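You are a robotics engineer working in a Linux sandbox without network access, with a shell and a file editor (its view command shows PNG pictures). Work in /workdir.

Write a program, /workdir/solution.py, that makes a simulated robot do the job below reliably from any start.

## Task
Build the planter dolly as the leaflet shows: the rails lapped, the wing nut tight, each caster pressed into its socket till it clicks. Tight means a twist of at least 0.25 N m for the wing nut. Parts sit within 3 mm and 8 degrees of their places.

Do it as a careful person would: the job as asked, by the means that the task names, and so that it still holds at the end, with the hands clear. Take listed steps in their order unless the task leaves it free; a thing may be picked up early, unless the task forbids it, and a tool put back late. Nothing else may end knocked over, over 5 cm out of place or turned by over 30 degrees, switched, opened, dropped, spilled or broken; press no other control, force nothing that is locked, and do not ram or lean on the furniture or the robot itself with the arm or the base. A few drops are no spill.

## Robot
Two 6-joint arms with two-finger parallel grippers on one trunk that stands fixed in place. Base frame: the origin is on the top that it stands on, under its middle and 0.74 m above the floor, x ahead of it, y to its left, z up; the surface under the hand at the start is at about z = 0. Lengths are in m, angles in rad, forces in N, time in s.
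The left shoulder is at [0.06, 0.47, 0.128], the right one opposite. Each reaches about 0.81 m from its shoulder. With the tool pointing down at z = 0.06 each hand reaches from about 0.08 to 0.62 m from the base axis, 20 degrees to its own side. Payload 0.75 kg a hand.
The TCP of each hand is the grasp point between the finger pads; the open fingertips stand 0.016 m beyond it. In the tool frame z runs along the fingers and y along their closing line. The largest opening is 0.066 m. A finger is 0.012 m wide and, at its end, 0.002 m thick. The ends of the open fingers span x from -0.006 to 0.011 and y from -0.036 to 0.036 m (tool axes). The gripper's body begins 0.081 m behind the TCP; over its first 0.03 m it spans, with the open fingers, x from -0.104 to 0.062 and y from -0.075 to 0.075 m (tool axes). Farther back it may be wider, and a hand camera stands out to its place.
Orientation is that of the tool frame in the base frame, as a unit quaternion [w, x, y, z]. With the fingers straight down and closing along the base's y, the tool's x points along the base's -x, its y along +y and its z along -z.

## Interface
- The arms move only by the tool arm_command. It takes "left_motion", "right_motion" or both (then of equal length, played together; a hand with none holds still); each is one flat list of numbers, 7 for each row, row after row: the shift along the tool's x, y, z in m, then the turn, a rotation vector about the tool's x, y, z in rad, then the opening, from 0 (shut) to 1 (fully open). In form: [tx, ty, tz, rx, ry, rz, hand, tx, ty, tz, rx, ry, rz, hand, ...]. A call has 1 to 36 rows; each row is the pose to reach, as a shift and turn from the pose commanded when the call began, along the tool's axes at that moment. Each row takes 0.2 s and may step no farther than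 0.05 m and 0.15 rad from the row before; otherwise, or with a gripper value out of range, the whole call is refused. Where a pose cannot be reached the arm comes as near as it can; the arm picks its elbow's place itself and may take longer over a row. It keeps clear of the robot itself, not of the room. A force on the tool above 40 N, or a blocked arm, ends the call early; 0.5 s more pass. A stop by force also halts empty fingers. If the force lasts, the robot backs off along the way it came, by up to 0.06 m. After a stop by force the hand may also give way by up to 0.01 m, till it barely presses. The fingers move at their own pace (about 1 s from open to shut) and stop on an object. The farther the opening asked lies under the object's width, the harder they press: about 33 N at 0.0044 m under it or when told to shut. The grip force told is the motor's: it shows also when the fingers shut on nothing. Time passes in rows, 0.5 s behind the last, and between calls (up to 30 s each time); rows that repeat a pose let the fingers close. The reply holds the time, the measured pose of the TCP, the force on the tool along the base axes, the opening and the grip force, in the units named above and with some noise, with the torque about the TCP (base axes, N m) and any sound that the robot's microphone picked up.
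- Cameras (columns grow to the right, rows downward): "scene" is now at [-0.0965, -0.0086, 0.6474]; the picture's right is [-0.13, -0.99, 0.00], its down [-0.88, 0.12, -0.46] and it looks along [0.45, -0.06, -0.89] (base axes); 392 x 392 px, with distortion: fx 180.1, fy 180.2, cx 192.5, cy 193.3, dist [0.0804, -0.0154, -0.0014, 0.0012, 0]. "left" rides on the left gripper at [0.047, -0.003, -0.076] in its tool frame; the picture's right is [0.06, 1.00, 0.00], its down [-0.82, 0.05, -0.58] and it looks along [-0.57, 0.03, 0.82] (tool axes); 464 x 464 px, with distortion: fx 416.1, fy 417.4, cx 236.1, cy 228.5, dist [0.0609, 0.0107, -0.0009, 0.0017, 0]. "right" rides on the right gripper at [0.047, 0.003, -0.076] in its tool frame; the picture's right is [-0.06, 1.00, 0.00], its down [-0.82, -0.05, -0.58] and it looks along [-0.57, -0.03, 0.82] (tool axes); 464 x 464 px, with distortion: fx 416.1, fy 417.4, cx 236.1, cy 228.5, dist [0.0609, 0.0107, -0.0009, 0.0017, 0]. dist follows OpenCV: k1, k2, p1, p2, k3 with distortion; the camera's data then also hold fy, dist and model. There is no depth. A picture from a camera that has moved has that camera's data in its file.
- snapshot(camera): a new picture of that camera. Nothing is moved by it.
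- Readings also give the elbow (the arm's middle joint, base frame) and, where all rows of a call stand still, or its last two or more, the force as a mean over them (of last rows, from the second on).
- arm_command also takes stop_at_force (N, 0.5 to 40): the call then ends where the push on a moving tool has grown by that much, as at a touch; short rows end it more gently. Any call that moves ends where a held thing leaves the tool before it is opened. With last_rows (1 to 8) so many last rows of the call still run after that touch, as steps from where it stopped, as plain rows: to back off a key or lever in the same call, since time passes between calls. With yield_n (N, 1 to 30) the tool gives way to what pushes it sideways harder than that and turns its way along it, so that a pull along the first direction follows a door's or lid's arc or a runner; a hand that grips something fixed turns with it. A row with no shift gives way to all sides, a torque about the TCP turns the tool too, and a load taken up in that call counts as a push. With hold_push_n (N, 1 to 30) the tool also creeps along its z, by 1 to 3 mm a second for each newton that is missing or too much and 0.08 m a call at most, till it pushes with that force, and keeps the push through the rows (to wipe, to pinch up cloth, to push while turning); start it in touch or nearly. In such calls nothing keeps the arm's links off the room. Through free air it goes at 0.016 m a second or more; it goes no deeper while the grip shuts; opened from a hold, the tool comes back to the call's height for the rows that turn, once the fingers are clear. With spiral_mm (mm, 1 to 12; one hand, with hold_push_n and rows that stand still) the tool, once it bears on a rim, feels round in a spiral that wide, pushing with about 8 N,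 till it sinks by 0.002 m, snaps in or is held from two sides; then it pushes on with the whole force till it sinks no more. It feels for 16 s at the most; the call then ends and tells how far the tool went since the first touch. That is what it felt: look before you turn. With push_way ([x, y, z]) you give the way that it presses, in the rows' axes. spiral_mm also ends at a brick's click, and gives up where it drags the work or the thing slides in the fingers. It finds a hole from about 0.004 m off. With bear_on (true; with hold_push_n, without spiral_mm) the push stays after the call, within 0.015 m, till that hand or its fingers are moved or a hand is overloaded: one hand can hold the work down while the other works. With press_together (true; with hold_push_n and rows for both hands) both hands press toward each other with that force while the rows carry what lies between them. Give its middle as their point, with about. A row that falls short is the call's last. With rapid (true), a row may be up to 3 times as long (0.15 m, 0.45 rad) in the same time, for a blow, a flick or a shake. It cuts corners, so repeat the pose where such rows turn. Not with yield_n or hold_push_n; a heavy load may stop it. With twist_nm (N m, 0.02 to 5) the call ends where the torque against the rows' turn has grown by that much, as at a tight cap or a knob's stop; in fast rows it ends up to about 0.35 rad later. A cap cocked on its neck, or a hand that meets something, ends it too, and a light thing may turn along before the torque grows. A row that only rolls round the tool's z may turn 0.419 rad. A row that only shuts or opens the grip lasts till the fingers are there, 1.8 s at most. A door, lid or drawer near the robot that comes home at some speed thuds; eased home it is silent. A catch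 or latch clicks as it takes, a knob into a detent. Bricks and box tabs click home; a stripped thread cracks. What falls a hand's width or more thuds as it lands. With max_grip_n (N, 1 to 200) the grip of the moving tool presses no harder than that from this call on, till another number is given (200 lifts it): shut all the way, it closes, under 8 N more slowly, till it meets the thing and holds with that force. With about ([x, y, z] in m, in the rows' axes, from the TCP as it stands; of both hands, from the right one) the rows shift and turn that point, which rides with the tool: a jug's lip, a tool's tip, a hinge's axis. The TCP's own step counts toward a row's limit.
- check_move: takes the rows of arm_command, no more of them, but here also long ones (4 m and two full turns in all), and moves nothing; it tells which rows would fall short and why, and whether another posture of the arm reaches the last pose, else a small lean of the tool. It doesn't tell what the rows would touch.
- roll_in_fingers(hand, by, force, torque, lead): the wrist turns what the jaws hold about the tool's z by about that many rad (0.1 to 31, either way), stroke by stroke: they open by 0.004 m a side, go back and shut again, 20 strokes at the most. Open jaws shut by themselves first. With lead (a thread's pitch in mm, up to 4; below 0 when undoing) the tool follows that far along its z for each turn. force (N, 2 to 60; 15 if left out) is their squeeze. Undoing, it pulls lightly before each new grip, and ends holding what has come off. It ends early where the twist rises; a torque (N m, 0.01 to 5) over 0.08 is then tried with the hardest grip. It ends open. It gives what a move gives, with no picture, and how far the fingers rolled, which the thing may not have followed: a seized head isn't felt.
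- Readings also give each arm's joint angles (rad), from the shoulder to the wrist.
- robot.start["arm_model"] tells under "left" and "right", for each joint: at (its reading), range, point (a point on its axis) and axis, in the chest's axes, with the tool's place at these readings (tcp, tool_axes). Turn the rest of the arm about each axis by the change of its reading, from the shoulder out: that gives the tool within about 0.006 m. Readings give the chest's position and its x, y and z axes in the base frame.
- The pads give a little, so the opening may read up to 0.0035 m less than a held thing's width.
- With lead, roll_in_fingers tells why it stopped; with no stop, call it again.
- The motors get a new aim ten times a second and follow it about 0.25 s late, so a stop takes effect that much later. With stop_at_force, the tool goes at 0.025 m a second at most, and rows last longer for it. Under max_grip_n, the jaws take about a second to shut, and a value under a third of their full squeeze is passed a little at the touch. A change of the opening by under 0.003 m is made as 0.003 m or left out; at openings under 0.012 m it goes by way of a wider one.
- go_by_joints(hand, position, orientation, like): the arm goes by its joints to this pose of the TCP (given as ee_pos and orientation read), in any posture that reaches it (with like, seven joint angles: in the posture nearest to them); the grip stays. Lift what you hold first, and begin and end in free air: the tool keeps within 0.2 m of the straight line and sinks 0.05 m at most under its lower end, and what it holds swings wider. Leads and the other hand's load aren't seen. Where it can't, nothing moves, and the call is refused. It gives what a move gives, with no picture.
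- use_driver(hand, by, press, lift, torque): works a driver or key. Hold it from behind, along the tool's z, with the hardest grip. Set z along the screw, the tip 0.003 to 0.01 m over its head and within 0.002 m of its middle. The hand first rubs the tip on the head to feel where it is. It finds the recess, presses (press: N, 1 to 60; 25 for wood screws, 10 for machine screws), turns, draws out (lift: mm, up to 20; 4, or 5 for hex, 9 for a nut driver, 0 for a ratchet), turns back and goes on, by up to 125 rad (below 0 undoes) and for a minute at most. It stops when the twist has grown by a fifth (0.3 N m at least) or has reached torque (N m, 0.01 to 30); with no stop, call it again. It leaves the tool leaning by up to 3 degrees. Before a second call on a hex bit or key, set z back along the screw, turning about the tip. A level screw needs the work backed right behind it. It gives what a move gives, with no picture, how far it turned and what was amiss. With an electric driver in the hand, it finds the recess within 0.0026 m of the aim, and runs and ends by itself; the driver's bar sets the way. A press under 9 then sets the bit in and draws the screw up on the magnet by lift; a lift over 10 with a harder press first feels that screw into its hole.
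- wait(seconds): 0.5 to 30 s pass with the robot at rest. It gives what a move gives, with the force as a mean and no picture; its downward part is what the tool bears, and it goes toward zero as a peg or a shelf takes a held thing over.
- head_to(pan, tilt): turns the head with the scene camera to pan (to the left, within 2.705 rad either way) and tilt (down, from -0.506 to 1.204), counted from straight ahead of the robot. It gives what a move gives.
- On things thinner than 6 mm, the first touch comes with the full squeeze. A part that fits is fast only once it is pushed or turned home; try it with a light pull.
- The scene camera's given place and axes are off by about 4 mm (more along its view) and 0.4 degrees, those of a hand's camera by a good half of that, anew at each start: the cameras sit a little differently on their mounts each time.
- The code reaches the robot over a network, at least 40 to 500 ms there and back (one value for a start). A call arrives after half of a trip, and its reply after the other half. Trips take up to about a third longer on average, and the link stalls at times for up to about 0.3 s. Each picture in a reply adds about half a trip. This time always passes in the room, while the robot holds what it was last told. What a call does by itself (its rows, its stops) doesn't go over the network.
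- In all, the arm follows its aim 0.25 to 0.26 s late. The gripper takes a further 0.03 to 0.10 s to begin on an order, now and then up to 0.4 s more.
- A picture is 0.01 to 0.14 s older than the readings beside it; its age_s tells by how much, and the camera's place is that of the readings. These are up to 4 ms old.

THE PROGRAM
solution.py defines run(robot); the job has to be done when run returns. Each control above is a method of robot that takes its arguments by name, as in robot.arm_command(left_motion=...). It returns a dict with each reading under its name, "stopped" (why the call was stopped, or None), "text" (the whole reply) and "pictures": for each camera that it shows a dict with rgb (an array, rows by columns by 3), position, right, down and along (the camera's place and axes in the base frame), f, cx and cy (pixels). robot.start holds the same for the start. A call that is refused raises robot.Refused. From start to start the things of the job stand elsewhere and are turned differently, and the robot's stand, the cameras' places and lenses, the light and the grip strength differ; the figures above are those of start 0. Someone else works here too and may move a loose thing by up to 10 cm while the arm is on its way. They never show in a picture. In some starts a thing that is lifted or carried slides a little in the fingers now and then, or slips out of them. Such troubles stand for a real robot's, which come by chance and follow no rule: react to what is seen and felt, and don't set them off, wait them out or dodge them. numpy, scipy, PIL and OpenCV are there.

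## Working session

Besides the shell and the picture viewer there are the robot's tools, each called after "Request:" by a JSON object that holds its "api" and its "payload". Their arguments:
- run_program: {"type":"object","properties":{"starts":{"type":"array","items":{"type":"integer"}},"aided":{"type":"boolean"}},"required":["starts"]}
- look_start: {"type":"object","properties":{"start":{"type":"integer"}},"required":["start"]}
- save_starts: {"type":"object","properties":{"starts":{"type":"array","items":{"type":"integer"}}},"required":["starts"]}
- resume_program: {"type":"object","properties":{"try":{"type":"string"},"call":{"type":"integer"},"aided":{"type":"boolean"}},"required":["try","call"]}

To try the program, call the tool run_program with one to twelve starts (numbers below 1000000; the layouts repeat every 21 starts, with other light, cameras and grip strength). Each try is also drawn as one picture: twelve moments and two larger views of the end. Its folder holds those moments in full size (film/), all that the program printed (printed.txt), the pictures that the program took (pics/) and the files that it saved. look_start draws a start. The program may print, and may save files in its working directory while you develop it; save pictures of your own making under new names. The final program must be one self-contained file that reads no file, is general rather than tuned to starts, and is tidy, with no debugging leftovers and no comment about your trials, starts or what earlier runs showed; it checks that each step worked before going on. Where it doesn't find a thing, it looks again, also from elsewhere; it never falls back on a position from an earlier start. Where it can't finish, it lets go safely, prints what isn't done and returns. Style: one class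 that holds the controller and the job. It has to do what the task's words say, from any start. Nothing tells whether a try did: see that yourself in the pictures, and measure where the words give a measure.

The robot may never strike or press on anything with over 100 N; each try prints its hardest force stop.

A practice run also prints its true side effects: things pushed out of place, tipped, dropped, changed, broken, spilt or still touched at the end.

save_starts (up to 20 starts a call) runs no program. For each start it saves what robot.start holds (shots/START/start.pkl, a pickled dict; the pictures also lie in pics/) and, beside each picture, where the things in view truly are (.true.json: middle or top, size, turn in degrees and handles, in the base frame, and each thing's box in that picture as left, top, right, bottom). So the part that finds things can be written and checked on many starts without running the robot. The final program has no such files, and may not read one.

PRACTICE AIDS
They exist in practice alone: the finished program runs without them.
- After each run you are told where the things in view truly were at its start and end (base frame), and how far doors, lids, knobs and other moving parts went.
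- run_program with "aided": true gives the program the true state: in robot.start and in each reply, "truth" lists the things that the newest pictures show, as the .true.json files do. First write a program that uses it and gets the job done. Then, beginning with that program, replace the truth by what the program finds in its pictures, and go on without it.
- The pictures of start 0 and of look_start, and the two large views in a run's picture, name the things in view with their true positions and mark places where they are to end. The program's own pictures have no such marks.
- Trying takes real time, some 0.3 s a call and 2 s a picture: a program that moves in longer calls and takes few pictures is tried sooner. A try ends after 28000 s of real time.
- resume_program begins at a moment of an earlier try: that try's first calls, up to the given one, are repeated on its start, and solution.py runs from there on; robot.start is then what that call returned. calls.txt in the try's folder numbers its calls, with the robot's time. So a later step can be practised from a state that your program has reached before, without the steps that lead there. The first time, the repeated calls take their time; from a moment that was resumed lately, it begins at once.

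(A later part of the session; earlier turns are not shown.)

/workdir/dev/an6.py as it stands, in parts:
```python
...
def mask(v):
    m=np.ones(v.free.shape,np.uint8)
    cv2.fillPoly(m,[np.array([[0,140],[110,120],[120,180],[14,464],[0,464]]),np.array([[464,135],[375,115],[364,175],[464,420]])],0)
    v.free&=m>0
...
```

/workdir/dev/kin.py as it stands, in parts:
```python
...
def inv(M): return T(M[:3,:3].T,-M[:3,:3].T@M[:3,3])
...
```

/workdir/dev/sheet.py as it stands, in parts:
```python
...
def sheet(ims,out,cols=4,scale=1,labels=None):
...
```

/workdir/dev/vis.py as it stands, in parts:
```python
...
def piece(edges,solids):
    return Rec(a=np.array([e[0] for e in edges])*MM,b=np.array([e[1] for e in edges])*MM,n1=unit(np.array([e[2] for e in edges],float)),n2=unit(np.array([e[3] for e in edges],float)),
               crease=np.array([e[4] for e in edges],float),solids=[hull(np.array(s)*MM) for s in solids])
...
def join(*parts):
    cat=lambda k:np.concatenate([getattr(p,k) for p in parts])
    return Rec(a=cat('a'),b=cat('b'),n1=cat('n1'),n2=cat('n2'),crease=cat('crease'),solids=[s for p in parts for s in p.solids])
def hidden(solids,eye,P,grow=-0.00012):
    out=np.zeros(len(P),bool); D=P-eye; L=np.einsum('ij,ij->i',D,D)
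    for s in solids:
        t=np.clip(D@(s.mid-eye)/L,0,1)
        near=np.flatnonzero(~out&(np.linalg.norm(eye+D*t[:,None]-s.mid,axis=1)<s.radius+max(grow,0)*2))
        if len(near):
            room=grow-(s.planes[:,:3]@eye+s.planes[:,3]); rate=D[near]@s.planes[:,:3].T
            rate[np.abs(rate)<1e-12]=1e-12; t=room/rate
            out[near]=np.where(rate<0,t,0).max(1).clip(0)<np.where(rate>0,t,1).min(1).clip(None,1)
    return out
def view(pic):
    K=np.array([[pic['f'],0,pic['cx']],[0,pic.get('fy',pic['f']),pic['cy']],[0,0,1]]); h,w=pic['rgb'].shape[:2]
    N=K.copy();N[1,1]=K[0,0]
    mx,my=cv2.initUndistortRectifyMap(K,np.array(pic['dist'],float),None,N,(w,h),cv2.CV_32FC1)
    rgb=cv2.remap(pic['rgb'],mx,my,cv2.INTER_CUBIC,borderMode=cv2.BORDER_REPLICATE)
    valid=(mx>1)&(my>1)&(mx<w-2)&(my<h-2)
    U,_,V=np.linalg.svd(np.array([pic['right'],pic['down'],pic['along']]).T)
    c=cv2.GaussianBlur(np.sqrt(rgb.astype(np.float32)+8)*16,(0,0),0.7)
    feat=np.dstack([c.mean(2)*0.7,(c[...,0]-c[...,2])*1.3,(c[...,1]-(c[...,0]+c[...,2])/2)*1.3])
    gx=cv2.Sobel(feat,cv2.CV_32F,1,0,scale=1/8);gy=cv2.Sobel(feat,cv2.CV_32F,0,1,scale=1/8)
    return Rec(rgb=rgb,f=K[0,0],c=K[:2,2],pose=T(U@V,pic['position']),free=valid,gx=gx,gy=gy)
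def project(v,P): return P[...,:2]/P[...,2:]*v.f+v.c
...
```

View /workdir/start0/pics/000_scene.png

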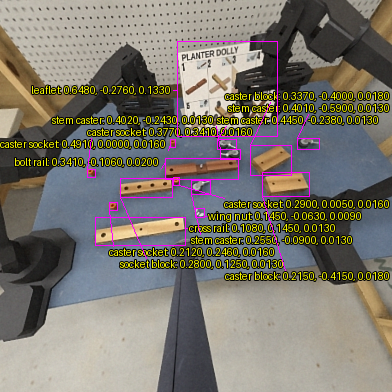

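```bash
cd /workdir; cat shots/0/pics/*scene.true.json | head -c 5000; echo; ls runs/008_start0 runs/008_start0/pics | head -30; cat dev/sheet.py; cat mont.py
```

```text
{"time_s": 0.0, "things": [{"name": "bolt rail", "centre": [0.341, -0.106, 0.02], "size": [0.3, 0.045, 0.04], "yaw": 89.0, "tilt": 0, "foot_top_z": [0.0, 0.04], "box": [165, 158, 238, 179]}, {"name": "cross rail", "centre": [0.108, 0.145, 0.013], "size": [0.3, 0.045, 0.026], "yaw": -89.0, "tilt": 0, "foot_top_z": [0.0, 0.026], "box": [95, 217, 185, 245]}, {"name": "caster socket", "centre": [0.491, 0.0, 0.016], "size": [0.024, 0.023, 0.031], "yaw": -178.0, "tilt": 0, "foot_top_z": [0.0, 0.031], "box": [170, 139, 175, 147]}, {"name": "caster socket", "centre": [0.212, 0.246, 0.016], "size": [0.024, 0.023, 0.031], "yaw": 173.0, "tilt": 0, "foot_top_z": [0.0, 0.031], "box": [109, 202, 117, 210]}, {"name": "caster socket", "centre": [0.377, 0.341, 0.016], "size": [0.024, 0.023, 0.031], "yaw": -5.0, "tilt": 0, "foot_top_z": [0.0, 0.031], "box": [87, 169, 95, 177]}, {"name": "caster socket", "centre": [0.29, 0.005, 0.016], "size": [0.024, 0.023, 0.031], "yaw": -105.0, "tilt": 0, "foot_top_z": [0.0, 0.031], "box": [173, 177, 179, 185]}, {"name": "wing nut", "centre": [0.145, -0.063, 0.009], "size": [0.041, 0.017, 0.023], "yaw": 42.0, "tilt": 90, "foot_top_z": [0.0, 0.017], "box": [195, 208, 204, 217]}, {"name": "stem caster", "centre": [0.445, -0.238, 0.013], "size": [0.048, 0.027, 0.084], "yaw": 138.0, "tilt": 91, "foot_top_z": [-0.001, 0.028], "box": [217, 139, 236, 149]}, {"name": "stem caster", "centre": [0.255, -0.09, 0.013], "size": [0.048, 0.027, 0.084], "yaw": -168.0, "tilt": 91, "foot_top_z": [-0.001, 0.028], "box": [191, 180, 210, 194]}, {"name": "stem caster", "centre": [0.402, -0.243, 0.013], "size":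 [0.048, 0.027, 0.084], "yaw": -20.0, "tilt": 91, "foot_top_z": [-0.001, 0.028], "box": [220, 149, 240, 159]}, {"name": "stem caster", "centre": [0.401, -0.59, 0.013], "size": [0.048, 0.027, 0.084], "yaw": 159.0, "tilt": 91, "foot_top_z": [-0.001, 0.028], "box": [297, 138, 319, 149]}, {"name": "socket block", "centre": [0.28, 0.125, 0.013], "size": [0.199, 0.044, 0.026], "yaw": -90.0, "tilt": 0, "foot_top_z": [0.0, 0.026], "box": [120, 178, 172, 197]}, {"name": "caster block", "centre": [0.337, -0.4, 0.018], "size": [0.141, 0.07, 0.036], "yaw": -67.0, "tilt": 0, "foot_top_z": [0.0, 0.036], "box": [250, 145, 291, 175]}, {"name": "caster block", "centre": [0.215, -0.415, 0.018], "size": [0.141, 0.07, 0.036], "yaw": -90.0, "tilt": 0, "foot_top_z": [0.0, 0.036], "box": [262, 172, 309, 196]}, {"name": "leaflet", "centre": [0.648, -0.276, 0.133], "size": [0.42, 0.193, 0.265], "yaw": -85.0, "tilt": 0, "foot_top_z": [0.0, 0.265], "box": [177, 41, 277, 136]}]}
runs/008_start0:
calls.txt
film
film.png
log.pkl
pics
printed.txt
solution.py

runs/008_start0/pics:
000_left.json
000_left.png
000_right.json
000_right.png
000_scene.json
000_scene.png
007_left.json
007_left.png
012_left.json
012_left.png
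016_left.json
016_left.png
021_left.json
021_left.png
026_left.json
026_left.png
031_left.json
031_left.png
036_left.json
036_left.png
import pickle,sys,numpy as np,cv2
def sheet(ims,out,cols=4,scale=1,labels=None):
    ims=[cv2.resize(np.ascontiguousarray(i),None,fx=scale,fy=scale,interpolation=cv2.INTER_CUBIC if scale>1 else cv2.INTER_AREA) for i in ims]
    h=max(i.shape[0] for i in ims);w=max(i.shape[1] for i in ims);rows=-(-len(ims)//cols)
    W=np.zeros((rows*h,cols*w,3),np.uint8)
    for k,i in enumerate(ims):
        if labels: cv2.putText(i,str(labels[k]),(3,14),0,0.5,(255,255,0),1)
        W[k//cols*h:k//cols*h+i.shape[0],k%cols*w:k%cols*w+i.shape[1]]=i
    cv2.imwrite(out,W[:,:,::-1])
import sys
from PIL import Image, ImageDraw
def mont(files,out,cols=3,scale=1.0,rot=0,crop=None):
    ims=[Image.open(f).convert('RGB') for f in files]
    if crop: ims=[i.crop(crop) for i in ims]
    if rot: ims=[i.rotate(rot) for i in ims]
    ims=[i.resize((int(i.width*scale),int(i.height*scale)),Image.BICUBIC) for i in ims]
    w=max(i.width for i in ims);h=max(i.height for i in ims)
    rows=(len(ims)+cols-1)//cols
    W=Image.new('RGB',(w*cols,h*rows))
    for k,i in enumerate(ims):
        ImageDraw.Draw(i).text((3,3),'/'.join(files[k].split('/')[-1:]),fill=(255,255,0))
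        W.paste(i,((k%cols)*w,(k//cols)*h))
    W.save(out)
if __name__=='__main__':
    import argparse
    a=argparse.ArgumentParser();a.add_argument('files',nargs='+');a.add_argument('-o',default='/workdir/tmp/a.png');a.add_argument('-c',type=int,default=3);a.add_argument('-s',type=float,default=1);a.add_argument('-r',type=int,default=0);a.add_argument('--crop')
    a=a.parse_args(); mont(a.files,a.o,a.c,a.s,a.r,tuple(map(int,a.crop.split(','))) if a.crop else None)
```

```bash
cd /workdir; python mont.py shots/10/pics/000_left.png shots/10/pics/000_right.png shots/5/pics/000_left.png shots/17/pics/000_right.png runs/008_start7/pics/016_left.png runs/008_start13/pics/021_left.png -o tmp/a.png -c 3
```

```text
Traceback (most recent call last):
  File "/workdir/mont.py", line 18, in <module>
    a=a.parse_args(); mont(a.files,a.o,a.c,a.s,a.r,tuple(map(int,a.crop.split(','))) if a.crop else None)
                      ~~~~^^^^^^^^^^^^^^^^^^^^^^^^^^^^^^^^^^^^^^^^^^^^^^^^^^^^^^^^^^^^^^^^^^^^^^^^^^^^^^^
  File "/workdir/mont.py", line 4, in mont
    ims=[Image.open(f).convert('RGB') for f in files]
         ~~~~~~~~~~^^^
FileNotFoundError: [Errno 2] No such file or directory: 'runs/008_start7/pics/016_left.png'
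```

View /workdir/tmp/a.png

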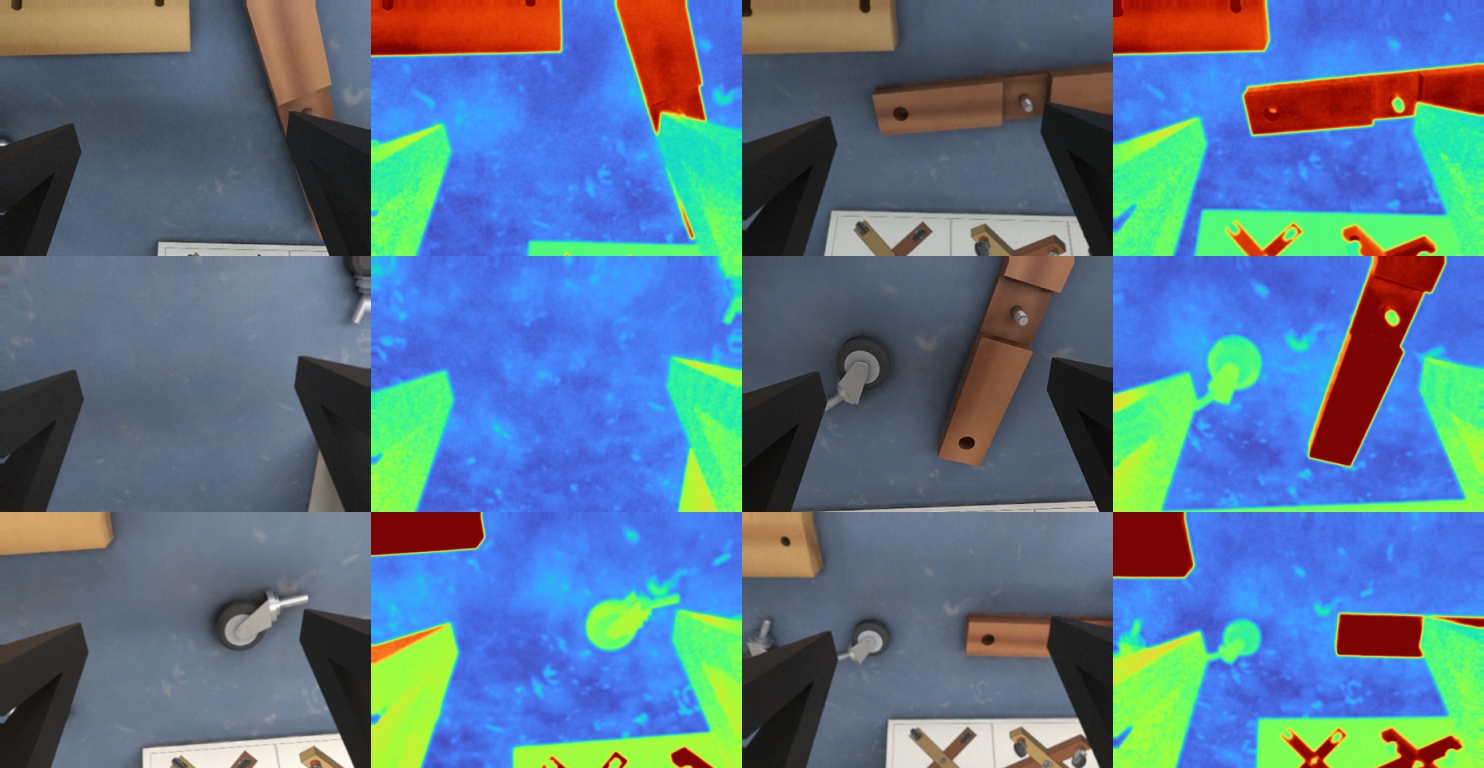

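```bash
cd /workdir; cat > dev/b1.py <<'E'
import sys,pickle; sys.path.insert(0,'/workdir/dev')
from cad import *; from sheet import sheet; from mot import *
from an6 import mask
def ortho(v,cam,img,res=0.001,x0=-0.05,y0=-0.7,nx=750,ny=1400):
    K=np.array([[v.f,0,v.c[0]],[0,v.f,v.c[1]],[0,0,1]]);Ci=inv(cam)
    H=K@Ci[:3][:,[0,1,3]]@np.array([[0,res,x0],[res,0,y0],[0,0,1]])
    return cv2.warpPerspective(img,H,(ny,nx),flags=cv2.INTER_LINEAR|cv2.WARP_INVERSE_MAP)
ims=[]
for s in (0,7,13):
    st,log=pickle.load(open(f'runs/008_start{s}/log.pkl','rb'));ls=[l for l in log if l['cam']!='scene']
    for l in ls[3:5]:
        v=view(l['pic']);mask(v)
        L=np.log(v.rgb.astype(np.float32)+8);u=L[...,0]-L[...,2];g=L.mean(2)
        ims.append(v.rgb)
        for a,k in ((u,1500),(g,1500),(L[...,0],1500)):
            b=cv2.GaussianBlur(a,(0,0),1.2)-cv2.GaussianBlur(a,(0,0),8)
            ims.append(np.dstack([np.clip(128+b*k*2,0,255).astype(np.uint8)]*3))
sheet(ims[:4]+ims[8:12]+ims[16:20],'tmp/a.png',4,0.8)
E
python dev/b1.py
```

```text
(no output)
```

View /workdir/tmp/a.png

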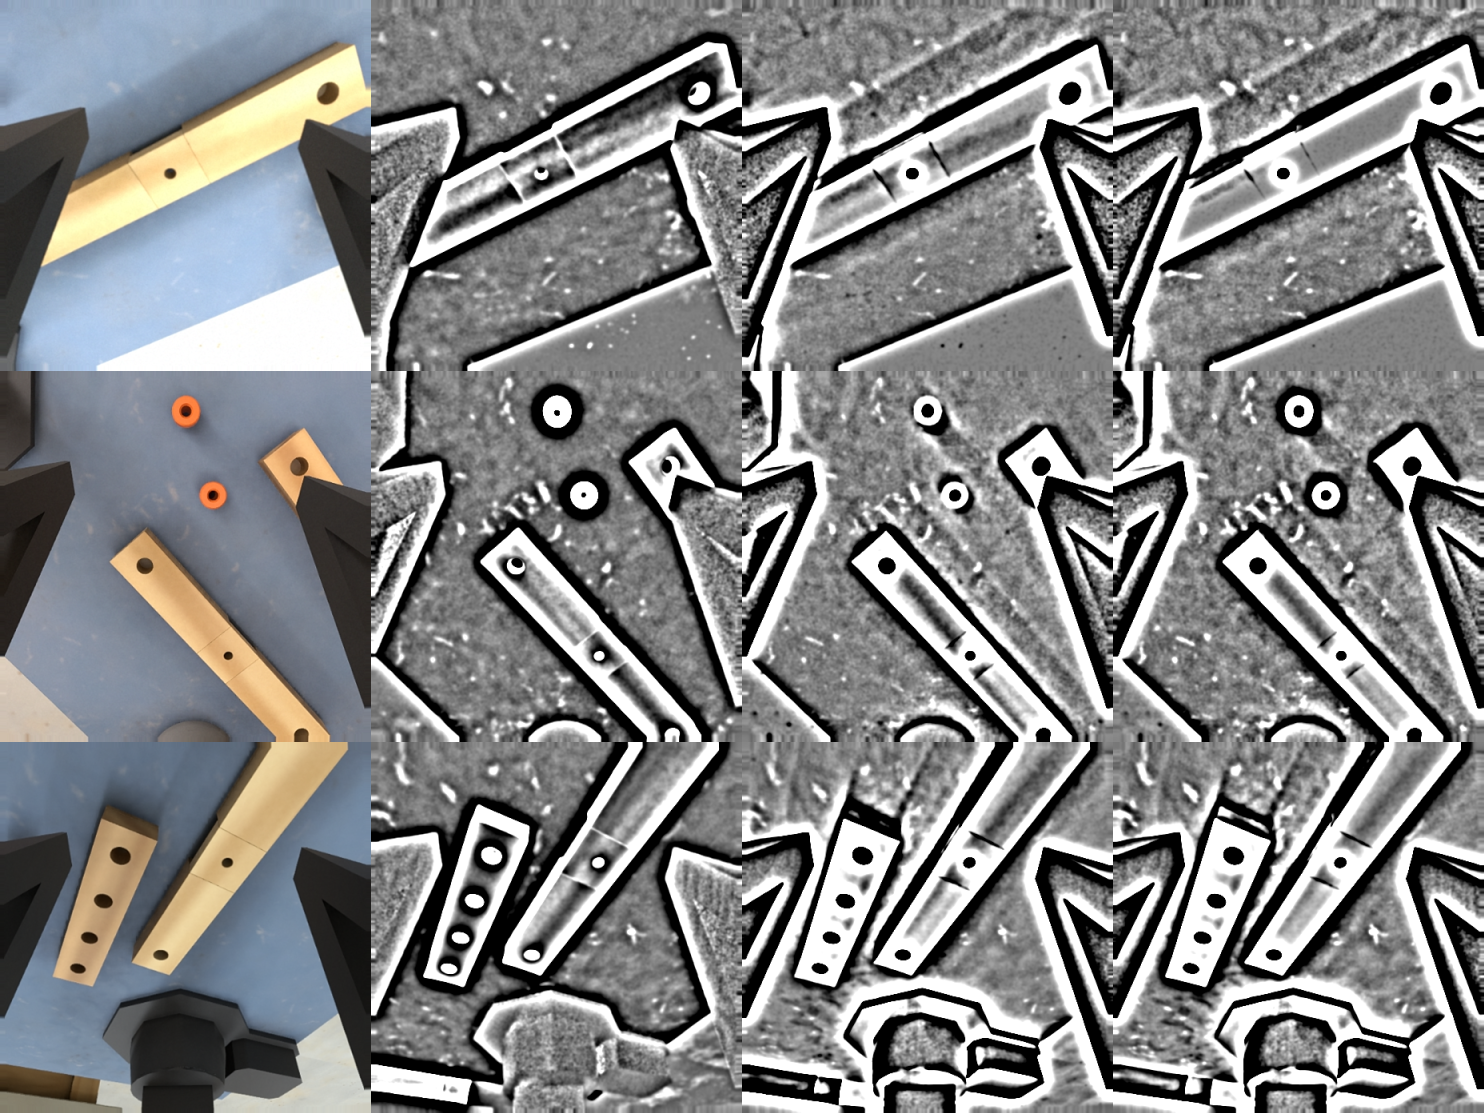

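```bash
mkdir -p /workdir/src; cd /workdir; cat > src/10_geometry.py <<'E'
"""Builds the planter dolly: laps the rails, tightens the wing nut, sets the sockets, presses in the casters.

The hand cameras survey the table. Specks of the table top that show in several pictures calibrate both
arms, and shape models fitted to the pictures' edges give the parts' poses. Every grasp is planned against
a height map of what was seen, and every step is checked by sight and feel before the next one begins.
"""
import itertools
import math
from types import SimpleNamespace as Record

import cv2
import numpy as np
from scipy.spatial import ConvexHull
from scipy.spatial.transform import Rotation

MM = 0.001
DEG = math.pi / 180
UP = np.array([0.0, 0.0, 1.0])


# ---------------------------------------------------------------- rigid motions

def rx(angle):
    c, s = math.cos(angle), math.sin(angle)
    return np.array([[1, 0, 0], [0, c, -s], [0, s, c]])


def ry(angle):
    c, s = math.cos(angle), math.sin(angle)
    return np.array([[c, 0, s], [0, 1, 0], [-s, 0, c]])


def rz(angle):
    c, s = math.cos(angle), math.sin(angle)
    return np.array([[c, -s, 0], [s, c, 0], [0, 0, 1]])


def frame(turn=np.eye(3), place=(0, 0, 0)):
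    pose = np.eye(4)
    pose[:3, :3], pose[:3, 3] = turn, place
    return pose


def inverse(pose):
    return frame(pose[:3, :3].T, -pose[:3, :3].T @ pose[:3, 3])


def shifted(pose, by):
    return frame(pose[:3, :3], pose[:3, 3] + by)


def apply(pose, points):
    return np.asarray(points) @ pose[:3, :3].T + pose[:3, 3]


def from_twist(twist):
    return frame(cv2.Rodrigues(np.array(twist[3:], float))[0], twist[:3])


def to_twist(pose):
    return np.r_[pose[:3, 3], Rotation.from_matrix(pose[:3, :3]).as_rotvec()]


def unit(vectors):
    return vectors / np.maximum(np.linalg.norm(vectors, axis=-1, keepdims=True), 1e-12)


def wrap(angle, period=2 * math.pi):
    return (angle + period / 2) % period - period / 2


def heading(pose):
    return math.atan2(pose[1, 0], pose[0, 0])


def apart(a, b):
    """Distance and angle between two poses."""
    cosine = (np.trace(a[:3, :3].T @ b[:3, :3]) - 1) / 2
    return np.linalg.norm(a[:3, 3] - b[:3, 3]), math.acos(np.clip(cosine, -1, 1))


# ---------------------------------------------------------------- the arms

HANDS = ('left', 'right')
SIDE = {'left': 1, 'right': -1}
SHOULDER = {hand: np.array([0.06, 0.47 * SIDE[hand], 0.128]) for hand in HANDS}
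READING_SIGN = {'left': np.array([-1, 1, 1, -1, 1, -1]), 'right': np.ones(6)}
UPPER_ARM, FOREARM, WRIST_TO_TCP = np.array([0.05955, 0, 0.3]), 0.3, 0.1997
JOINT_LOW = np.array([-2.6, -1.6, 0.5, -2.0, 0.3, -2.95])
JOINT_HIGH = np.array([2.6, 1.17, 2.85, 2.0, 2.12, 2.95])
JOINT_PLAY = np.array([3.3, 17, 7.5, 3.2, 4.5, 3.2]) / 1000
TOOL_DOWN = np.diag([-1.0, 1.0, -1.0])


def arm_chain(hand, q):
    """The tool's pose, and a point on and the direction of each joint's axis."""
    base = rz(q[0])
    upper = base @ ry(q[1])
    fore = upper @ ry(q[2])
    rolled = fore @ rz(q[3])
    tool = rolled @ ry(q[4]) @ rz(q[5])
    elbow = SHOULDER[hand] + upper @ UPPER_ARM
    wrist = elbow + fore[:, 2] * FOREARM
    points = np.array([SHOULDER[hand], SHOULDER[hand], elbow, wrist, wrist, wrist])
    axes = np.array([UP, base[:, 1], base[:, 1], fore[:, 2], rolled[:, 1], tool[:, 2]])
    return frame(tool, wrist + tool[:, 2] * WRIST_TO_TCP), points, axes


def forward(hand, q):
    return arm_chain(hand, q)[0]


def backward(hand, pose):
    """The elbow-up joint angles that give this tool pose; None if it is out of reach."""
    x, y, z = pose[:3, 3] - pose[:3, 2] * WRIST_TO_TCP - SHOULDER[hand]
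    out, upper, kink = math.hypot(x, y), math.hypot(*UPPER_ARM), math.atan2(UPPER_ARM[0], UPPER_ARM[2])
    cosine = (out * out + z * z - upper * upper - FOREARM ** 2) / (2 * upper * FOREARM)
    if abs(cosine) >= 1:
        return None
    bend = math.acos(cosine)
    pan = math.atan2(y, x)
    lift = math.atan2(out, z) - math.atan2(FOREARM * math.sin(bend), upper + FOREARM * cosine) - kink
    wrist = (rz(pan) @ ry(lift + bend + kink)).T @ pose[:3, :3]
    return np.array([pan, lift, bend + kink, math.atan2(wrist[1, 2], wrist[0, 2]),
                     math.acos(np.clip(wrist[2, 2], -1, 1)), math.atan2(wrist[2, 1], -wrist[2, 0])])


def sag(hand, q):
    """How far each soft joint's command has to lie beyond its angle to carry the arm's weight."""
    tool, points, axes = arm_chain(hand, q)
    tool_lever = np.cross(axes, tool[:3, 3] - points)[:, 2]
    wrist_lever = np.cross(axes, points[4] - points)[:, 2]
    return tool_lever * [0, 0.02, 0.012, 0.037, 0.015, 0] + wrist_lever * [0, 0.018, 0.008, 0, 0, 0]


def opening_for(width):
    return float(np.interp(width / MM, [0, 10, 20, 32.8, 50, 66], [0, 0.15, 0.3, 0.5, 0.75, 1]))


E
cat > src/20_shapes.py <<'E'
# ---------------------------------------------------------------- shapes (drawn in mm, kept in m)

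def solid(corners):
    corners = np.asarray(corners, float) * MM
    middle = (corners.max(0) + corners.min(0)) / 2
    hull = ConvexHull(corners)
    return Record(corners=corners[hull.vertices], faces=corners[hull.simplices], middle=middle,
                  planes=np.unique(np.round(hull.equations, 6), axis=0),
                  radius=np.linalg.norm(corners - middle, axis=1).max())


def skin(solids, spacing):
    """Points spread over the faces of convex solids."""
    points = []
    for face in np.concatenate([s.faces for s in solids]):
        n = math.ceil(np.linalg.norm(face - np.roll(face, 1, 0), axis=1).max() / spacing)
        shares = [(i, j, n - i - j) for i in range(n + 1) for j in range(n + 1 - i)]
        points.append(np.array(shares) @ face / n)
    points = np.concatenate([s.corners for s in solids] + points)
    return points[np.unique(np.round(points / spacing * 1.5), axis=0, return_index=True)[1]]


def lathe(profile, at=(0, 0, 0), axes=(0, 1, 2), sides=32, creases=True, cuts=()):
    """A turned piece. profile: (radius, height) up its outside; cuts: where a new convex part begins."""
    def point(radius, height, angle):
        return np.array([radius * math.cos(angle), radius * math.sin(angle), height])[list(axes)]

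    step = 2 * math.pi / sides
    slopes = np.diff(np.array(profile, float), axis=0)
    normals = unit(np.c_[slopes[:, 1], -slopes[:, 0]])
    edges = []
    for angle, (k, corner) in itertools.product(np.arange(sides) * step, enumerate(profile[:-1])):
        start = point(*corner, angle) + at
        if k > 0 and corner[0] > 0:
            edges.append((start, point(*corner, angle + step) + at, point(*normals[k - 1], angle + step / 2),
                          point(*normals[k], angle + step / 2), creases and normals[k - 1] @ normals[k] < 0.9))
        if normals[k][0] > 0.1:
            edges.append((start, point(*profile[k + 1], angle) + at, point(*normals[k], angle - step / 2),
                          point(*normals[k], angle + step / 2), False))
    return edges, [[point(*corner, n * step) + at for corner in profile[i:j] for n in range(sides)]
                   for i, j in itertools.pairwise([0, *cuts, len(profile)])]


def prism(outline, y0, y1, convex_parts=None):
    """An outline of (x, z) corners, anticlockwise, pulled from y0 to y1."""
    sides = np.roll(outline, -1, 0) - np.array(outline, float)
    normals = unit(np.c_[sides[:, 1], np.zeros(len(sides)), -sides[:, 0]])
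    edges = []
    for k, ((x, z), (dx, dz)) in enumerate(zip(outline, sides)):
        edges += [((x, y0, z), (x + dx, y0, z + dz), normals[k], (0, -1, 0), True),
                  ((x, y1, z), (x + dx, y1, z + dz), normals[k], (0, 1, 0), True),
                  ((x, y0, z), (x, y1, z), normals[k - 1], normals[k], normals[k - 1] @ normals[k] < 0.5)]
    return edges, [[(x, y, z) for x, z in part for y in (y0, y1)] for part in convex_parts or [outline]]


def rim(centre, radius, normal=(0, 0, 1)):
    """A circle drawn on a face: the mouth of a hole or the edge of a hub."""
    across = np.array([1.0, 0, 0]), np.cross(normal, [1.0, 0, 0])
    points = [centre + radius * (math.cos(a) * across[0] + math.sin(a) * across[1])
              for a in np.linspace(0, 2 * math.pi, 25)]
    return [(a, b, normal, normal, True) for a, b in itertools.pairwise(points)], []


def box(x0, x1, z0, z1):
    return [(x0, z0), (x1, z0), (x1, z1), (x0, z1)]


def shape(*pieces):
    edges = [edge for piece in pieces for edge in piece[0]]
    start, end, left, right, crease = (np.array(column, float) for column in zip(*edges))
    solids = [solid(corners) for piece in pieces for corners in piece[1]]
    corners = np.concatenate([s.corners for s in solids])
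    middle = (corners.max(0) + corners.min(0)) / 2
    return Record(start=start * MM, end=end * MM, left=left, right=right, crease=crease, solids=solids,
                  corners=corners, middle=middle, radius=np.linalg.norm(corners - middle, axis=1).max(),
                  skin=skin(solids, 7 * MM))


def rail_shape(with_bolt):
    notch = [(-150, 0), (150, 0), (150, 26), (23.1, 26), (23.1, 13), (-23.1, 13), (-23.1, 26), (-150, 26)]
    ends = [box(-150, -23.1, 0, 26), box(23.1, 150, 0, 26)]
    holes = [rim((x, 0, 26), 7.75) for x in (-125, 125)]
    if with_bolt:
        bolt = lathe([(4, 13), (4, 38.8), (2.8, 40), (0, 40)], sides=20, creases=False)
        return shape(prism(notch, -22.5, 22.5, ends + [box(-150, 150, 0, 13)]), bolt, *holes)
    flipped = [(x, 26 - z) for x, z in notch[::-1]]
    return shape(prism(flipped, -22.5, 22.5, ends + [box(-150, 150, 13, 26)]), rim((0, 0, 26), 4.35), *holes)


def socket_shape():
    body = lathe([(0, 0), (6.4, 0), (7.4, 1), (7.4, 19), (12, 19), (12, 31), (0, 31)], cuts=(4,))
    return shape(body, rim((0, 0, 31), 5.7))


def nut_shape():
    wing = [(7, 3.1), (14.1, 5.9), (20.2, 14.7), (20.5, 17), (18.7, 21.5), (16.2, 22.9), (11.2, 21.7), (7, 13.7)]
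    return shape(lathe([(0, 0), (8.7, 0), (8.7, 12.6), (0, 12.6)]), prism(wing, -1.75, 1.75),
                 prism([(-x, z) for x, z in wing[::-1]], -1.75, 1.75),
                 rim((0, 0, 12.6), 4), rim((0, 0, 0), 4.8, (0, 0, -1)))


def caster_shape():
    """The origin is under the collar, the stem points down, and the wheel's axle runs along y."""
    stem = [(0, -25.4), (3.3, -25.4), (3.3, 0), (8.55, 0), (8.55, 4.05), (13, 4.05), (13, 9.45), (0, 9.45)]
    fork = [(-11.8, 9.45), (13.9, 9.45)] + [(12.5 + 6.5 * math.cos(a * DEG), 35.5 + 6.5 * math.sin(a * DEG))
                                            for a in (-10, 25, 60, 95, 130, 155)]
    tyre = [(0, -9.6), (20, -9.6), (23, -6.6), (23, 6.6), (20, 9.6), (0, 9.6)]
    return shape(lathe(stem, sides=24, cuts=(3, 5)), prism(fork, 10.8, 12.3), prism(fork, -12.3, -10.8),
                 lathe(tyre, (12.5, 0, 35.5), (1, 2, 0), creases=False),
                 *[rim((12.5, 9.6 * side, 35.5), 15.35, (0, side, 0)) for side in (-1, 1)])


def block_shape(length, width, height, holes, radius):
    return shape(prism(box(-length / 2, length / 2, 0, height), -width / 2, width / 2),
                 *[rim((x, 0, height), radius) for x in holes])


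def finger_solid(side, width):
    """One finger in the tool frame, with the jaws this far apart."""
    sections = [(16, -0.5, 10, 0, 2), (-36, -24, 27, 4, 25), (-48, -25, 26, 5, 28), (-70, -19, 21, 6, 28)]
    return solid([(x, side * (y + width / MM / 2), z) for z, x0, x1, y0, y1 in sections
                  for x in (x0, x1) for y in (y0, y1)])


def gripper_body():
    """Slide, camera, motor, bracket and wrist in the tool frame, each with some room to spare."""
    bracket = [(-108, -86), (-127, -119), (-78, -146), (-50, -110)]
    parts = [(box(-26, 26, -103, -66), 82), (box(36, 70, -98, -66), 16), (box(-48, 18, -141, -91), 36),
             (bracket, 32), (box(-46, 46, -240, -129), 46)]
    return [solid([(x, y, z) for x, z in outline for y in (-half, half)]) for outline, half in parts]


E
cat > src/30_vision.py <<'E'
# ---------------------------------------------------------------- pictures

def undistorted(picture):
    """A picture as a pinhole camera would see it, with its colour gradients."""
    height, width = picture['rgb'].shape[:2]
    f, cx, cy = picture['f'], picture['cx'], picture['cy']
    lens = np.array([[f, 0, cx], [0, picture.get('fy', f), cy], [0, 0, 1]])
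    pinhole = np.array([[f, 0, cx], [0, f, cy], [0, 0, 1]])
    xs, ys = cv2.initUndistortRectifyMap(lens, np.array(picture.get('dist', [0] * 5), float), None, pinhole,
                                         (width, height), cv2.CV_32FC1)
    rgb = cv2.remap(picture['rgb'], xs, ys, cv2.INTER_CUBIC, borderMode=cv2.BORDER_REPLICATE)
    red, green, blue = cv2.split(cv2.GaussianBlur(np.sqrt(rgb.astype(np.float32) + 8) * 16, (0, 0), 0.7))
    colour = np.dstack([(red + green + blue) * 0.233, (red - blue) * 1.3, (green - (red + blue) / 2) * 1.3])
    left, _, right = np.linalg.svd(np.array([picture['right'], picture['down'], picture['along']]).T)
    return Record(rgb=rgb, f=f, centre=np.array([cx, cy]), pinhole=pinhole,
                  pose=frame(left @ right, picture['position']),
                  free=(xs > 1) & (ys > 1) & (xs < width - 2) & (ys < height - 2),
                  gx=cv2.Sobel(colour, cv2.CV_32F, 1, 0, scale=1 / 8),
                  gy=cv2.Sobel(colour, cv2.CV_32F, 0, 1, scale=1 / 8))


def project(view, points):
    """Pixels of points given in the camera's frame."""
    return points[..., :2] / np.maximum(points[..., 2:], 0.01) * view.f + view.centre


def rays(view, pixels):
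    return np.c_[(pixels - view.centre) / view.f, np.ones(len(pixels))]


def onto_table(camera, directions, height=0.0):
    directions = directions @ camera[:3, :3].T
    return camera[:3, 3] + directions * (height - camera[2, 3]) / np.minimum(directions[:, 2:], -1e-3)


def in_picture(view, points):
    """Which of these points, given in the camera's frame, fall on the picture's free part."""
    columns, rows = np.rint(project(view, points)).astype(int).T
    height, width = view.free.shape
    inside = (points[:, 2] > 0.02) & (columns >= 0) & (rows >= 0) & (columns < width) & (rows < height)
    inside[inside] = view.free[rows[inside], columns[inside]]
    return inside


def silhouette(view, solids, pose):
    """The pixels that these solids cover; pose is in the camera's frame."""
    mask = np.zeros(view.free.shape, np.uint8)
    for part in solids:
        corners = apply(pose, part.corners)
        if corners[:, 2].max() > 0.01:
            outline = cv2.convexHull(project(view, corners).clip(-2e4, 2e4).astype(np.float32))
            cv2.fillConvexPoly(mask, np.rint(outline).astype(np.int32), 1)
    return mask


def disc(radius):
    return cv2.getStructuringElement(cv2.MORPH_ELLIPSE, (2 * radius + 1, 2 * radius + 1))


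# ---------------------------------------------------------------- fitting shapes to edges

def hidden(solids, eye, points):
    """Which points the solids hide from the eye."""
    covered = np.zeros(len(points), bool)
    sight = points - eye
    length = np.einsum('ij,ij->i', sight, sight)
    for part in solids:
        nearest = eye + sight * np.clip(sight @ (part.middle - eye) / length, 0, 1)[:, None]
        close = np.flatnonzero(~covered & (np.linalg.norm(nearest - part.middle, axis=1) < part.radius))
        if len(close):
            room = -0.12 * MM - (part.planes[:, :3] @ eye + part.planes[:, 3])
            rate = sight[close] @ part.planes[:, :3].T
            rate[np.abs(rate) < 1e-12] = 1e-12
            crossing = room / rate
            enters, leaves = np.where(rate < 0, crossing, 0).max(1), np.where(rate > 0, crossing, 1).min(1)
            covered[close] = enters.clip(0) < leaves.clip(None, 1)
    return covered


def edge_samples(model, pose, view, others=(), spacing=5.0):
    """Points along the edges that this view shows of a shape: place, pixel, normal in the picture, weight."""
    seen = inverse(view.pose) @ pose
    eye = inverse(seen)[:3, 3]
    left, right = (np.einsum('ij,ij->i', n, eye - model.start) > 0 for n in (model.left, model.right))
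    weight = np.where(left != right, 1.0, left * model.crease)
    start, end, weight = model.start[weight > 0], model.end[weight > 0], weight[weight > 0]
    steps = np.linalg.norm(project(view, apply(seen, start)) - project(view, apply(seen, end)), axis=1) / spacing
    count = np.ceil(steps).clip(1, 150).astype(int)
    edge = np.repeat(np.arange(len(count)), count)
    share = (np.arange(len(edge)) - (np.cumsum(count) - count)[edge] + 0.5) / count[edge]
    points = start[edge] + (end - start)[edge] * share[:, None]
    keep = in_picture(view, apply(seen, points))
    keep[keep] = ~hidden(model.solids, eye, points[keep])
    for other in others:
        into = inverse(other.pose) @ pose
        keep[keep] = ~hidden(other.kind.shape.solids, apply(into, eye), apply(into, points[keep]))
    places = apply(seen, points[keep])
    along = (end - start)[edge[keep]] @ seen[:3, :3].T
    tangent = unit(along[:, :2] * places[:, 2:] - places[:, :2] * along[:, 2:])
    return Record(places=places, pixels=project(view, places), normals=np.c_[-tangent[:, 1], tangent[:, 0]],
                  weights=(weight * np.minimum(steps / count, 1))[edge[keep]])


def nearest_edges(view, samples, reach):
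    """For each sample: how many pixels along its normal the likeliest edge lies, and how clear it is."""
    steps = np.arange(-reach - 1, reach + 2)
    grid = (samples.pixels[:, None] + samples.normals[:, None] * steps[:, None]).astype(np.float32)
    gx, gy = (cv2.remap(g, grid, None, cv2.INTER_LINEAR) for g in (view.gx, view.gy))
    across = ((gx * samples.normals[:, 0, None, None] + gy * samples.normals[:, 1, None, None]) ** 2).sum(2)
    strength = np.sqrt(across) * (across / ((gx * gx + gy * gy).sum(2) + 1e-3)) ** 2
    middle = strength[:, 1:-1]
    peaks = (middle >= strength[:, :-2]) & (middle > strength[:, 2:]) & (middle > 1.2)
    merit = peaks * middle / (middle + 5) * np.exp(-0.5 * (steps[1:-1] / (0.7 * reach)) ** 2)
    best, each = merit.argmax(1), np.arange(len(merit))
    before, top, after = (strength[each, best + k] for k in range(3))
    between = np.clip(0.5 * (before - after) / np.minimum(before - 2 * top + after, -1e-6), -0.5, 0.5)
    return steps[best + 1] + between, np.where(merit[each, best] > 0, top / (top + 5), 0)


def fit(model, pose, views, axes, spread, others=(), reaches=(10, 7, 5, 4, 3, 2, 2)):
    """Moves a shape onto the edges in these views. spread: how far it may shift and turn about the given axes.

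    Returns its pose, the share of its outline that lies on edges (score) and that outline's length (seen).
    """
    local, prior, twist = inverse(axes) @ pose, np.diag(1 / np.square(spread)), np.zeros(6)
    for reach in reaches:
        rows = []
        for view in views:
            samples = edge_samples(model, pose, view, others)
            if len(samples.weights):
                into = inverse(axes) @ view.pose
                pull = np.c_[samples.normals * view.f, -(samples.normals * (samples.pixels - view.centre)).sum(1)]
                pull = pull / samples.places[:, 2:] @ into[:3, :3].T
                lever = apply(into, samples.places) - twist[:3]
                rows.append(np.c_[pull, np.cross(lever, pull), samples.weights,
                                  np.transpose(nearest_edges(view, samples, reach))])
        if sum(map(len, rows)) < 8:
            return Record(pose=pose, score=0.0, seen=0.0)
        rows = np.concatenate(rows)
        slope, (weight, offset, clarity), step = rows[:, :6], rows[:, 6:].T, np.zeros(6)
        for _ in range(4):
            trust = weight * clarity / (1 + ((offset - slope @ step) / (0.25 * reach)) ** 2) ** 2 / (0.4 * reach) ** 2
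            step = np.linalg.solve(slope.T @ (slope * trust[:, None]) + prior,
                                   slope.T @ (trust * offset) - prior @ twist)
        twist += step
        pose = axes @ from_twist(twist) @ local
    on_edge = weight * clarity * np.exp(-0.5 * (offset - slope @ step) ** 2)
    return Record(pose=pose, score=on_edge.sum() / weight.sum(), seen=weight.sum())


E
cat > dev/b2.py <<'E'
import sys,time,pickle,glob
src=''.join(open(f).read() for f in sorted(glob.glob('/workdir/src/[123]*.py')))
t=time.time();exec(src)
for f in (lambda:rail_shape(1),socket_shape,nut_shape,caster_shape):
    s=f();print(len(s.start),len(s.skin),time.time()-t)
print(len(skin([finger_solid(1,0.066)],0.005)),len(skin(gripper_body(),0.014)),time.time()-t)
st=pickle.load(open('shots/0/start.pkl','rb'))
for h in HANDS:
    q=np.array(st[h+'_joint angles'])[[0,1,3,4,5,6]]*READING_SIGN[h]
    print(forward(h,q)[:3,3],st[h+'_ee_pos'],backward(h,forward(h,q))-q)
print({k:v for k,v in st['pictures']['left'].items() if k!='rgb'})
E
python dev/b2.py
```

```text
152 2229 0.3680551052093506
280 133 0.37981534004211426
192 81 0.386760950088501
536 464 0.4092862606048584
803 1396 0.41538143157958984
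[0.35027819 0.05204813 0.21742186] [0.3504, 0.0518, 0.2174] [ 1.11022302e-16 -1.11022302e-16  2.22044605e-16 -6.28837260e-17
 -2.22044605e-16  0.00000000e+00]
[ 0.27085579 -0.22900558  0.3151613 ] [0.2709, -0.2287, 0.3146] [ 0.00000000e+00 -5.55111512e-17  0.00000000e+00 -4.46295933e-19
  0.00000000e+00  0.00000000e+00]
{'position': array([0.305 , 0.0472, 0.2925]), 'right': array([-0.0589,  0.9982,  0.0102]), 'down': array([0.8213, 0.0426, 0.5689]), 'along': array([ 0.5675,  0.0419, -0.8224]), 'f': 416.1, 'cx': 236.1, 'cy': 228.5, 'fy': 417.4, 'dist': array([ 0.0609,  0.0107, -0.0009,  0.0017,  0.    ]), 'model': 'radial', 'age_s': 0.043}
```

```bash
cd /workdir; cat > src/32_specks.py <<'E'
# ---------------------------------------------------------------- calibrating on the table's specks

CALIBRATION_SPREAD = np.array([10, 10, 10, 45, 30, 55, 2, 2, 3, 4, 4, 4]) / 1000


def tint(view):
    """How much warmer than the blue table top each pixel is, as log(red / blue) and log(red / green)."""
    red, green, blue = cv2.split(np.log(cv2.GaussianBlur(view.rgb.astype(np.float32), (0, 0), 0.8) + 8))
    warmth, redness = red - blue, red - green
    table = view.free & (np.abs(warmth - np.percentile(warmth[view.free], 20)) < 0.1)
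    return warmth - np.median(warmth[table]), redness - np.median(redness[table])


def table_to_picture(view, origin, cell, height=0.0):
    """The homography from a grid on a level plane (rows along x, columns along y) into the picture."""
    grid = np.array([[0, cell, origin[0]], [cell, 0, origin[1]], [0, 0, height], [0, 0, 1]])
    return view.pinhole @ inverse(view.pose)[:3] @ grid


def find_specks(view, size=520, half=18):
    """The clearest light specks on the table: the ray to each, and the pattern round it seen from above."""
    warmth = tint(view)[0]
    bare = cv2.medianBlur((warmth < 0.13).astype(np.uint8), 11) & view.free & (warmth < 0.5)
    origin = onto_table(view.pose, np.array([[0.0, 0.0, 1.0]]))[0, :2] - size * MM / 2
    homography = table_to_picture(view, origin, MM)
    flat, bare = (cv2.warpPerspective(np.float32(layer), homography, (size, size),
                                      flags=cv2.INTER_LINEAR | cv2.WARP_INVERSE_MAP)
                  for layer in (warmth, cv2.erode(bare.astype(np.uint8), disc(4))))
    fine, coarse = (cv2.GaussianBlur(flat * bare, (0, 0), s) / (cv2.GaussianBlur(bare, (0, 0), s) + 1e-3)
                    for s in (1.3, 7))
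    pattern = (fine - coarse) * bare
    peaks = (pattern >= cv2.dilate(pattern, disc(4))) & (cv2.erode(bare, disc(4)) > 0.99)
    rows, columns = np.nonzero(peaks[half:-half, half:-half])
    best = np.argsort(-pattern[rows + half, columns + half])[:120]
    offsets = np.arange(-half, half + 1, 2)
    window = np.exp(-0.5 * (offsets[:, None] ** 2 + offsets ** 2) / (0.6 * half) ** 2)
    pattern = np.tanh(pattern / 0.04)
    patches = [(pattern[r:r + 2 * half + 1:2, c:c + 2 * half + 1:2] * window).ravel()
               for r, c in zip(rows[best], columns[best])]
    pixels = np.c_[columns[best] + half, rows[best] + half, np.ones(len(best))] @ homography.T
    return Record(rays=rays(view, pixels[:, :2] / pixels[:, 2:]),
                  patterns=unit(np.reshape(patches, (len(best), window.size))))


def camera_pose(view, correction):
    """Where a hand camera truly was. correction: the arm's joint offsets, then the twist of the camera's mount."""
    return forward(view.hand, view.q + correction[:6]) @ view.mount @ from_twist(correction[6:])


def matching_specks(views, reach, likeness):
    """The specks that two views share: (first view, second view, rays in the first, rays in the second)."""
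    places = [onto_table(view.pose, view.specks.rays)[:, :2] for view in views]
    matches = []
    for (i, first), (j, second) in itertools.combinations(enumerate(views), 2):
        near = np.linalg.norm(places[i][:, None] - places[j], axis=2) < reach
        alike = first.specks.patterns @ second.specks.patterns.T * near
        if alike.size:
            a, b = np.nonzero((alike > likeness) & (alike >= alike.max(0)) & (alike >= alike.max(1)[:, None]))
            if len(a) >= 4:
                matches.append((i, j, first.specks.rays[a], second.specks.rays[b]))
    return matches


def adjusted(views, matches, corrections, scales):
    """The corrections of both arms that bring matching specks together, and what is left between them."""
    def misses(values):
        cameras = [camera_pose(view, values.reshape(2, 12)[HANDS.index(view.hand)]) for view in views]
        return np.concatenate([(onto_table(cameras[i], a) - onto_table(cameras[j], b))[:, :2]
                               / (cameras[i][2, 3] + cameras[j][2, 3]) * 0.7 for i, j, a, b in matches])

    values = np.concatenate([corrections[hand] for hand in HANDS])
    prior = np.diag(1 / np.tile(CALIBRATION_SPREAD, 2) ** 2)
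    for scale in scales:
        miss = misses(values)
        slope = np.array([(misses(values + step) - miss).ravel() for step in np.eye(24) * 1e-5]).T / 1e-5
        trust = np.repeat(1 / (1 + (miss ** 2).sum(1) / scale ** 2) ** 2, 2) / scale ** 2
        values -= np.linalg.solve(slope.T @ (slope * trust[:, None]) + prior,
                                  slope.T @ (trust * miss.ravel()) + prior @ values)
    return dict(zip(HANDS, values.reshape(2, 12))), np.linalg.norm(misses(values), axis=1)


E
cat > dev/b3.py <<'E'
import sys,time,pickle,glob
exec(''.join(open(f).read() for f in sorted(glob.glob('/workdir/src/[123]*.py'))))
np.set_printoptions(precision=1,suppress=True,linewidth=170)
for s in (0,7,13):
    st,log=pickle.load(open(f'runs/008_start{s}/log.pkl','rb'));ls=[l for l in log if l['cam']!='scene']
    for sel in (slice(None),slice(0,None,3),slice(1,None,3)):
        t=time.time();views=[]
        for l in ls[sel]:
            h=l['cam'];v=undistorted(l['pic']);v.hand=h
            q=np.array(st[h+'_joint angles'])[[0,1,3,4,5,6]]*READING_SIGN[h]
            v.mount=inverse(frame(forward(h,q)[:3,:3],st[h+'_ee_pos']))@undistorted(st['pictures'][h]).pose
            v.q=backward(h,v.pose@inverse(v.mount))
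            v.free&=cv2.dilate(silhouette(v,[finger_solid(k,.066) for k in (-1,1)],inverse(v.mount)),disc(10))==0
            views.append(v)
        cor={h:np.zeros(12) for h in HANDS}
        for reach,like,scales in ((.09,.6,(.03,.02,.012,.008,.005,.003,.002)),(.008,.5,(.002,.0015,.001,.001))):
            for v in views: v.pose=camera_pose(v,cor[v.hand]);v.specks=find_specks(v)
            m=matching_specks(views,reach,like);cor,miss=adjusted(views,m,cor,scales)
            print(s,len(views),len(m),len(miss),'in',(miss<.002).mean().round(2),np.median(miss)*1000,round(time.time()-t,1))
        for h in HANDS: print('   ',h,cor[h]*1000)
E
python dev/b3.py; python dev/an6.py x | grep -A2 "'off', 'flex'\] "
```

```text
0 52 890 25291 in 0.57 1.690598045790546 5.6
0 52 813 24743 in 0.61 1.5940511956307037 9.0
    left [ 12.   -1.4   3.2 -54.5  15.1 109.3  -2.8  -1.2  -2.2  -2.8   7.8   6.8]
    right [-14.6  -0.8   2.   13.   39.6 -36.2  -0.9   0.6   0.8   0.7   1.9   1.3]
0 18 99 2830 in 0.54 1.8018103648841104 1.1
0 18 89 2746 in 0.56 1.734251479274658 1.7
    left [ 10.9   0.    1.5 -54.8  15.7 111.6  -2.1   0.   -3.2  -0.4   8.4   7.1]
    right [-15.7  -1.7   3.4  12.8  39.2 -35.1  -0.5   0.8   0.2   0.9   0.9   0.5]
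0 17 93 2356 in 0.59 1.5962107987756764 1.0
0 17 81 2173 in 0.66 1.4423417746693115 1.7
    left [ 11.2  -0.2  -0.8 -54.1  18.3 108.5  -3.2  -2.   -1.5  -3.5   7.9   7. ]
    right [-14.6  -2.4   6.3  13.   36.6 -36.   -0.8   0.8   0.3   0.8   1.5   1. ]
7 52 873 25053 in 0.63 1.473411166023821 5.4
7 52 781 23199 in 0.68 1.3547212856168453 8.6
    left [-15.6   6.2  -3.3  37.    8.1  -7.5   0.7   2.7   4.7  -1.2  -0.6  -0.6]
    right [  4.5   1.6  -3.7 -24.8  28.2 -18.2  -0.9   1.1   4.6  -3.   -4.2  -2.8]
7 18 112 3609 in 0.73 1.17103472777481 1.2
7 18 99 3379 in 0.77 1.1451720497907574 1.8
    left [-16.    6.1  -4.2  37.6   8.4  -7.3   1.1   3.4   4.7   1.4  -1.5  -1.3]
    right [  4.5   3.4  -5.9 -25.5  29.7 -17.9  -1.1   1.1   4.8  -3.   -3.5  -2.3]
7 17 86 2442 in 0.65 1.379340871656106 1.1
7 17 78 2277 in 0.72 1.3387713465435456 1.7
    left [-15.3   7.1  -4.5  37.    9.8  -6.8   0.4   2.8   4.4  -1.4   0.7   0.4]
    right [  4.1   1.8  -3.3 -24.3  27.7 -18.6  -1.1   1.    4.3  -3.9  -3.5  -2.3]
13 52 1128 27752 in 0.65 1.4183011546730542 6.3
13 52 1049 27446 in 0.69 1.3603714178810535 10.1
    left [ -1.   -0.7  -3.8 -29.1 -26.2 -62.7   1.3   2.7   3.8  -1.7  -0.1  -0.8]
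    right [ 11.6   0.4  -1.9 -57.    0.4  28.8   0.5   0.1   1.8   0.2  -0.2  -0.1]
13 18 111 2722 in 0.68 1.2714903910596673 1.1
13 18 107 2709 in 0.72 1.293030809803169 1.8
    left [ -1.3  -0.5  -3.5 -29.2 -26.5 -63.7   0.8   3.    3.4  -1.    0.9   0. ]
    right [ 11.1   1.7  -2.9 -56.2   1.4  28.9   0.6  -0.    1.2  -0.9  -0.    0. ]
13 17 121 2801 in 0.63 1.440485591570879 1.3
13 17 115 2641 in 0.66 1.3989607148951941 2.0
    left [ -0.8  -0.3  -4.2 -28.5 -26.4 -62.7   1.3   2.7   4.   -1.3  -0.4  -1. ]
    right [ 10.5  -0.3  -1.3 -56.2  -0.1  27.   -0.1  -0.2   2.1  -0.1   1.    0.9]
0 56 ['off', 'flex'] med|e| [ 0.5  0.5  0.9 11.1  5.7  2.7] chi 2.13
    right [ -1.3   1.4   0.1   2.4   9.2 -14. ] [-18.5  -0.7   1.   14.   39.1 -22. ] [-0.  -2.5  1.5  1.5  3.7  0. ]
    left [  0.8   1.8  -3.    6.1 -26.5  52.6] [ 20.   -7.9   8.  -58.3   9.4  63.5] [ 0.  -0.8 -2.6 -0.  -0.4 -0.4]
--
7 54 ['off', 'flex'] med|e| [0.3 0.4 0.5 5.7 2.9 1.2] chi 1.18
    right [-0.6  1.6  4.2 -1.4 -6.2 -3. ] [  1.9  14.9 -17.8 -25.7  28.3 -20.7] [-0.   6.4 -6.5  2.5 -0.2  2.4]
    left [ 0.8  3.4  3.6 -0.5  0.1 -0.2] [-12.8  10.2   0.   39.8   9.1  -5.7] [-0.   3.1  3.2  0.1 -0.8 -3.5]
--
13 70 ['off', 'flex'] med|e| [0.3 0.3 0.5 5.  2.  1.3] chi 1.25
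    right [ 1.4  0.3  1.9  0.8 -8.2 12. ] [ 12.2   0.6  -0.4 -55.    3.8  16.6] [ 0.   1.7  1.6 -4.4 -1.2  2.7]
    left [ -0.1   3.2   3.9  -0.1  17.8 -24.8] [ -2.8   0.4  -1.9 -31.3 -26.5 -32.7] [-0.   2.5  0.7 -0.7 -2.8  1.2]
```

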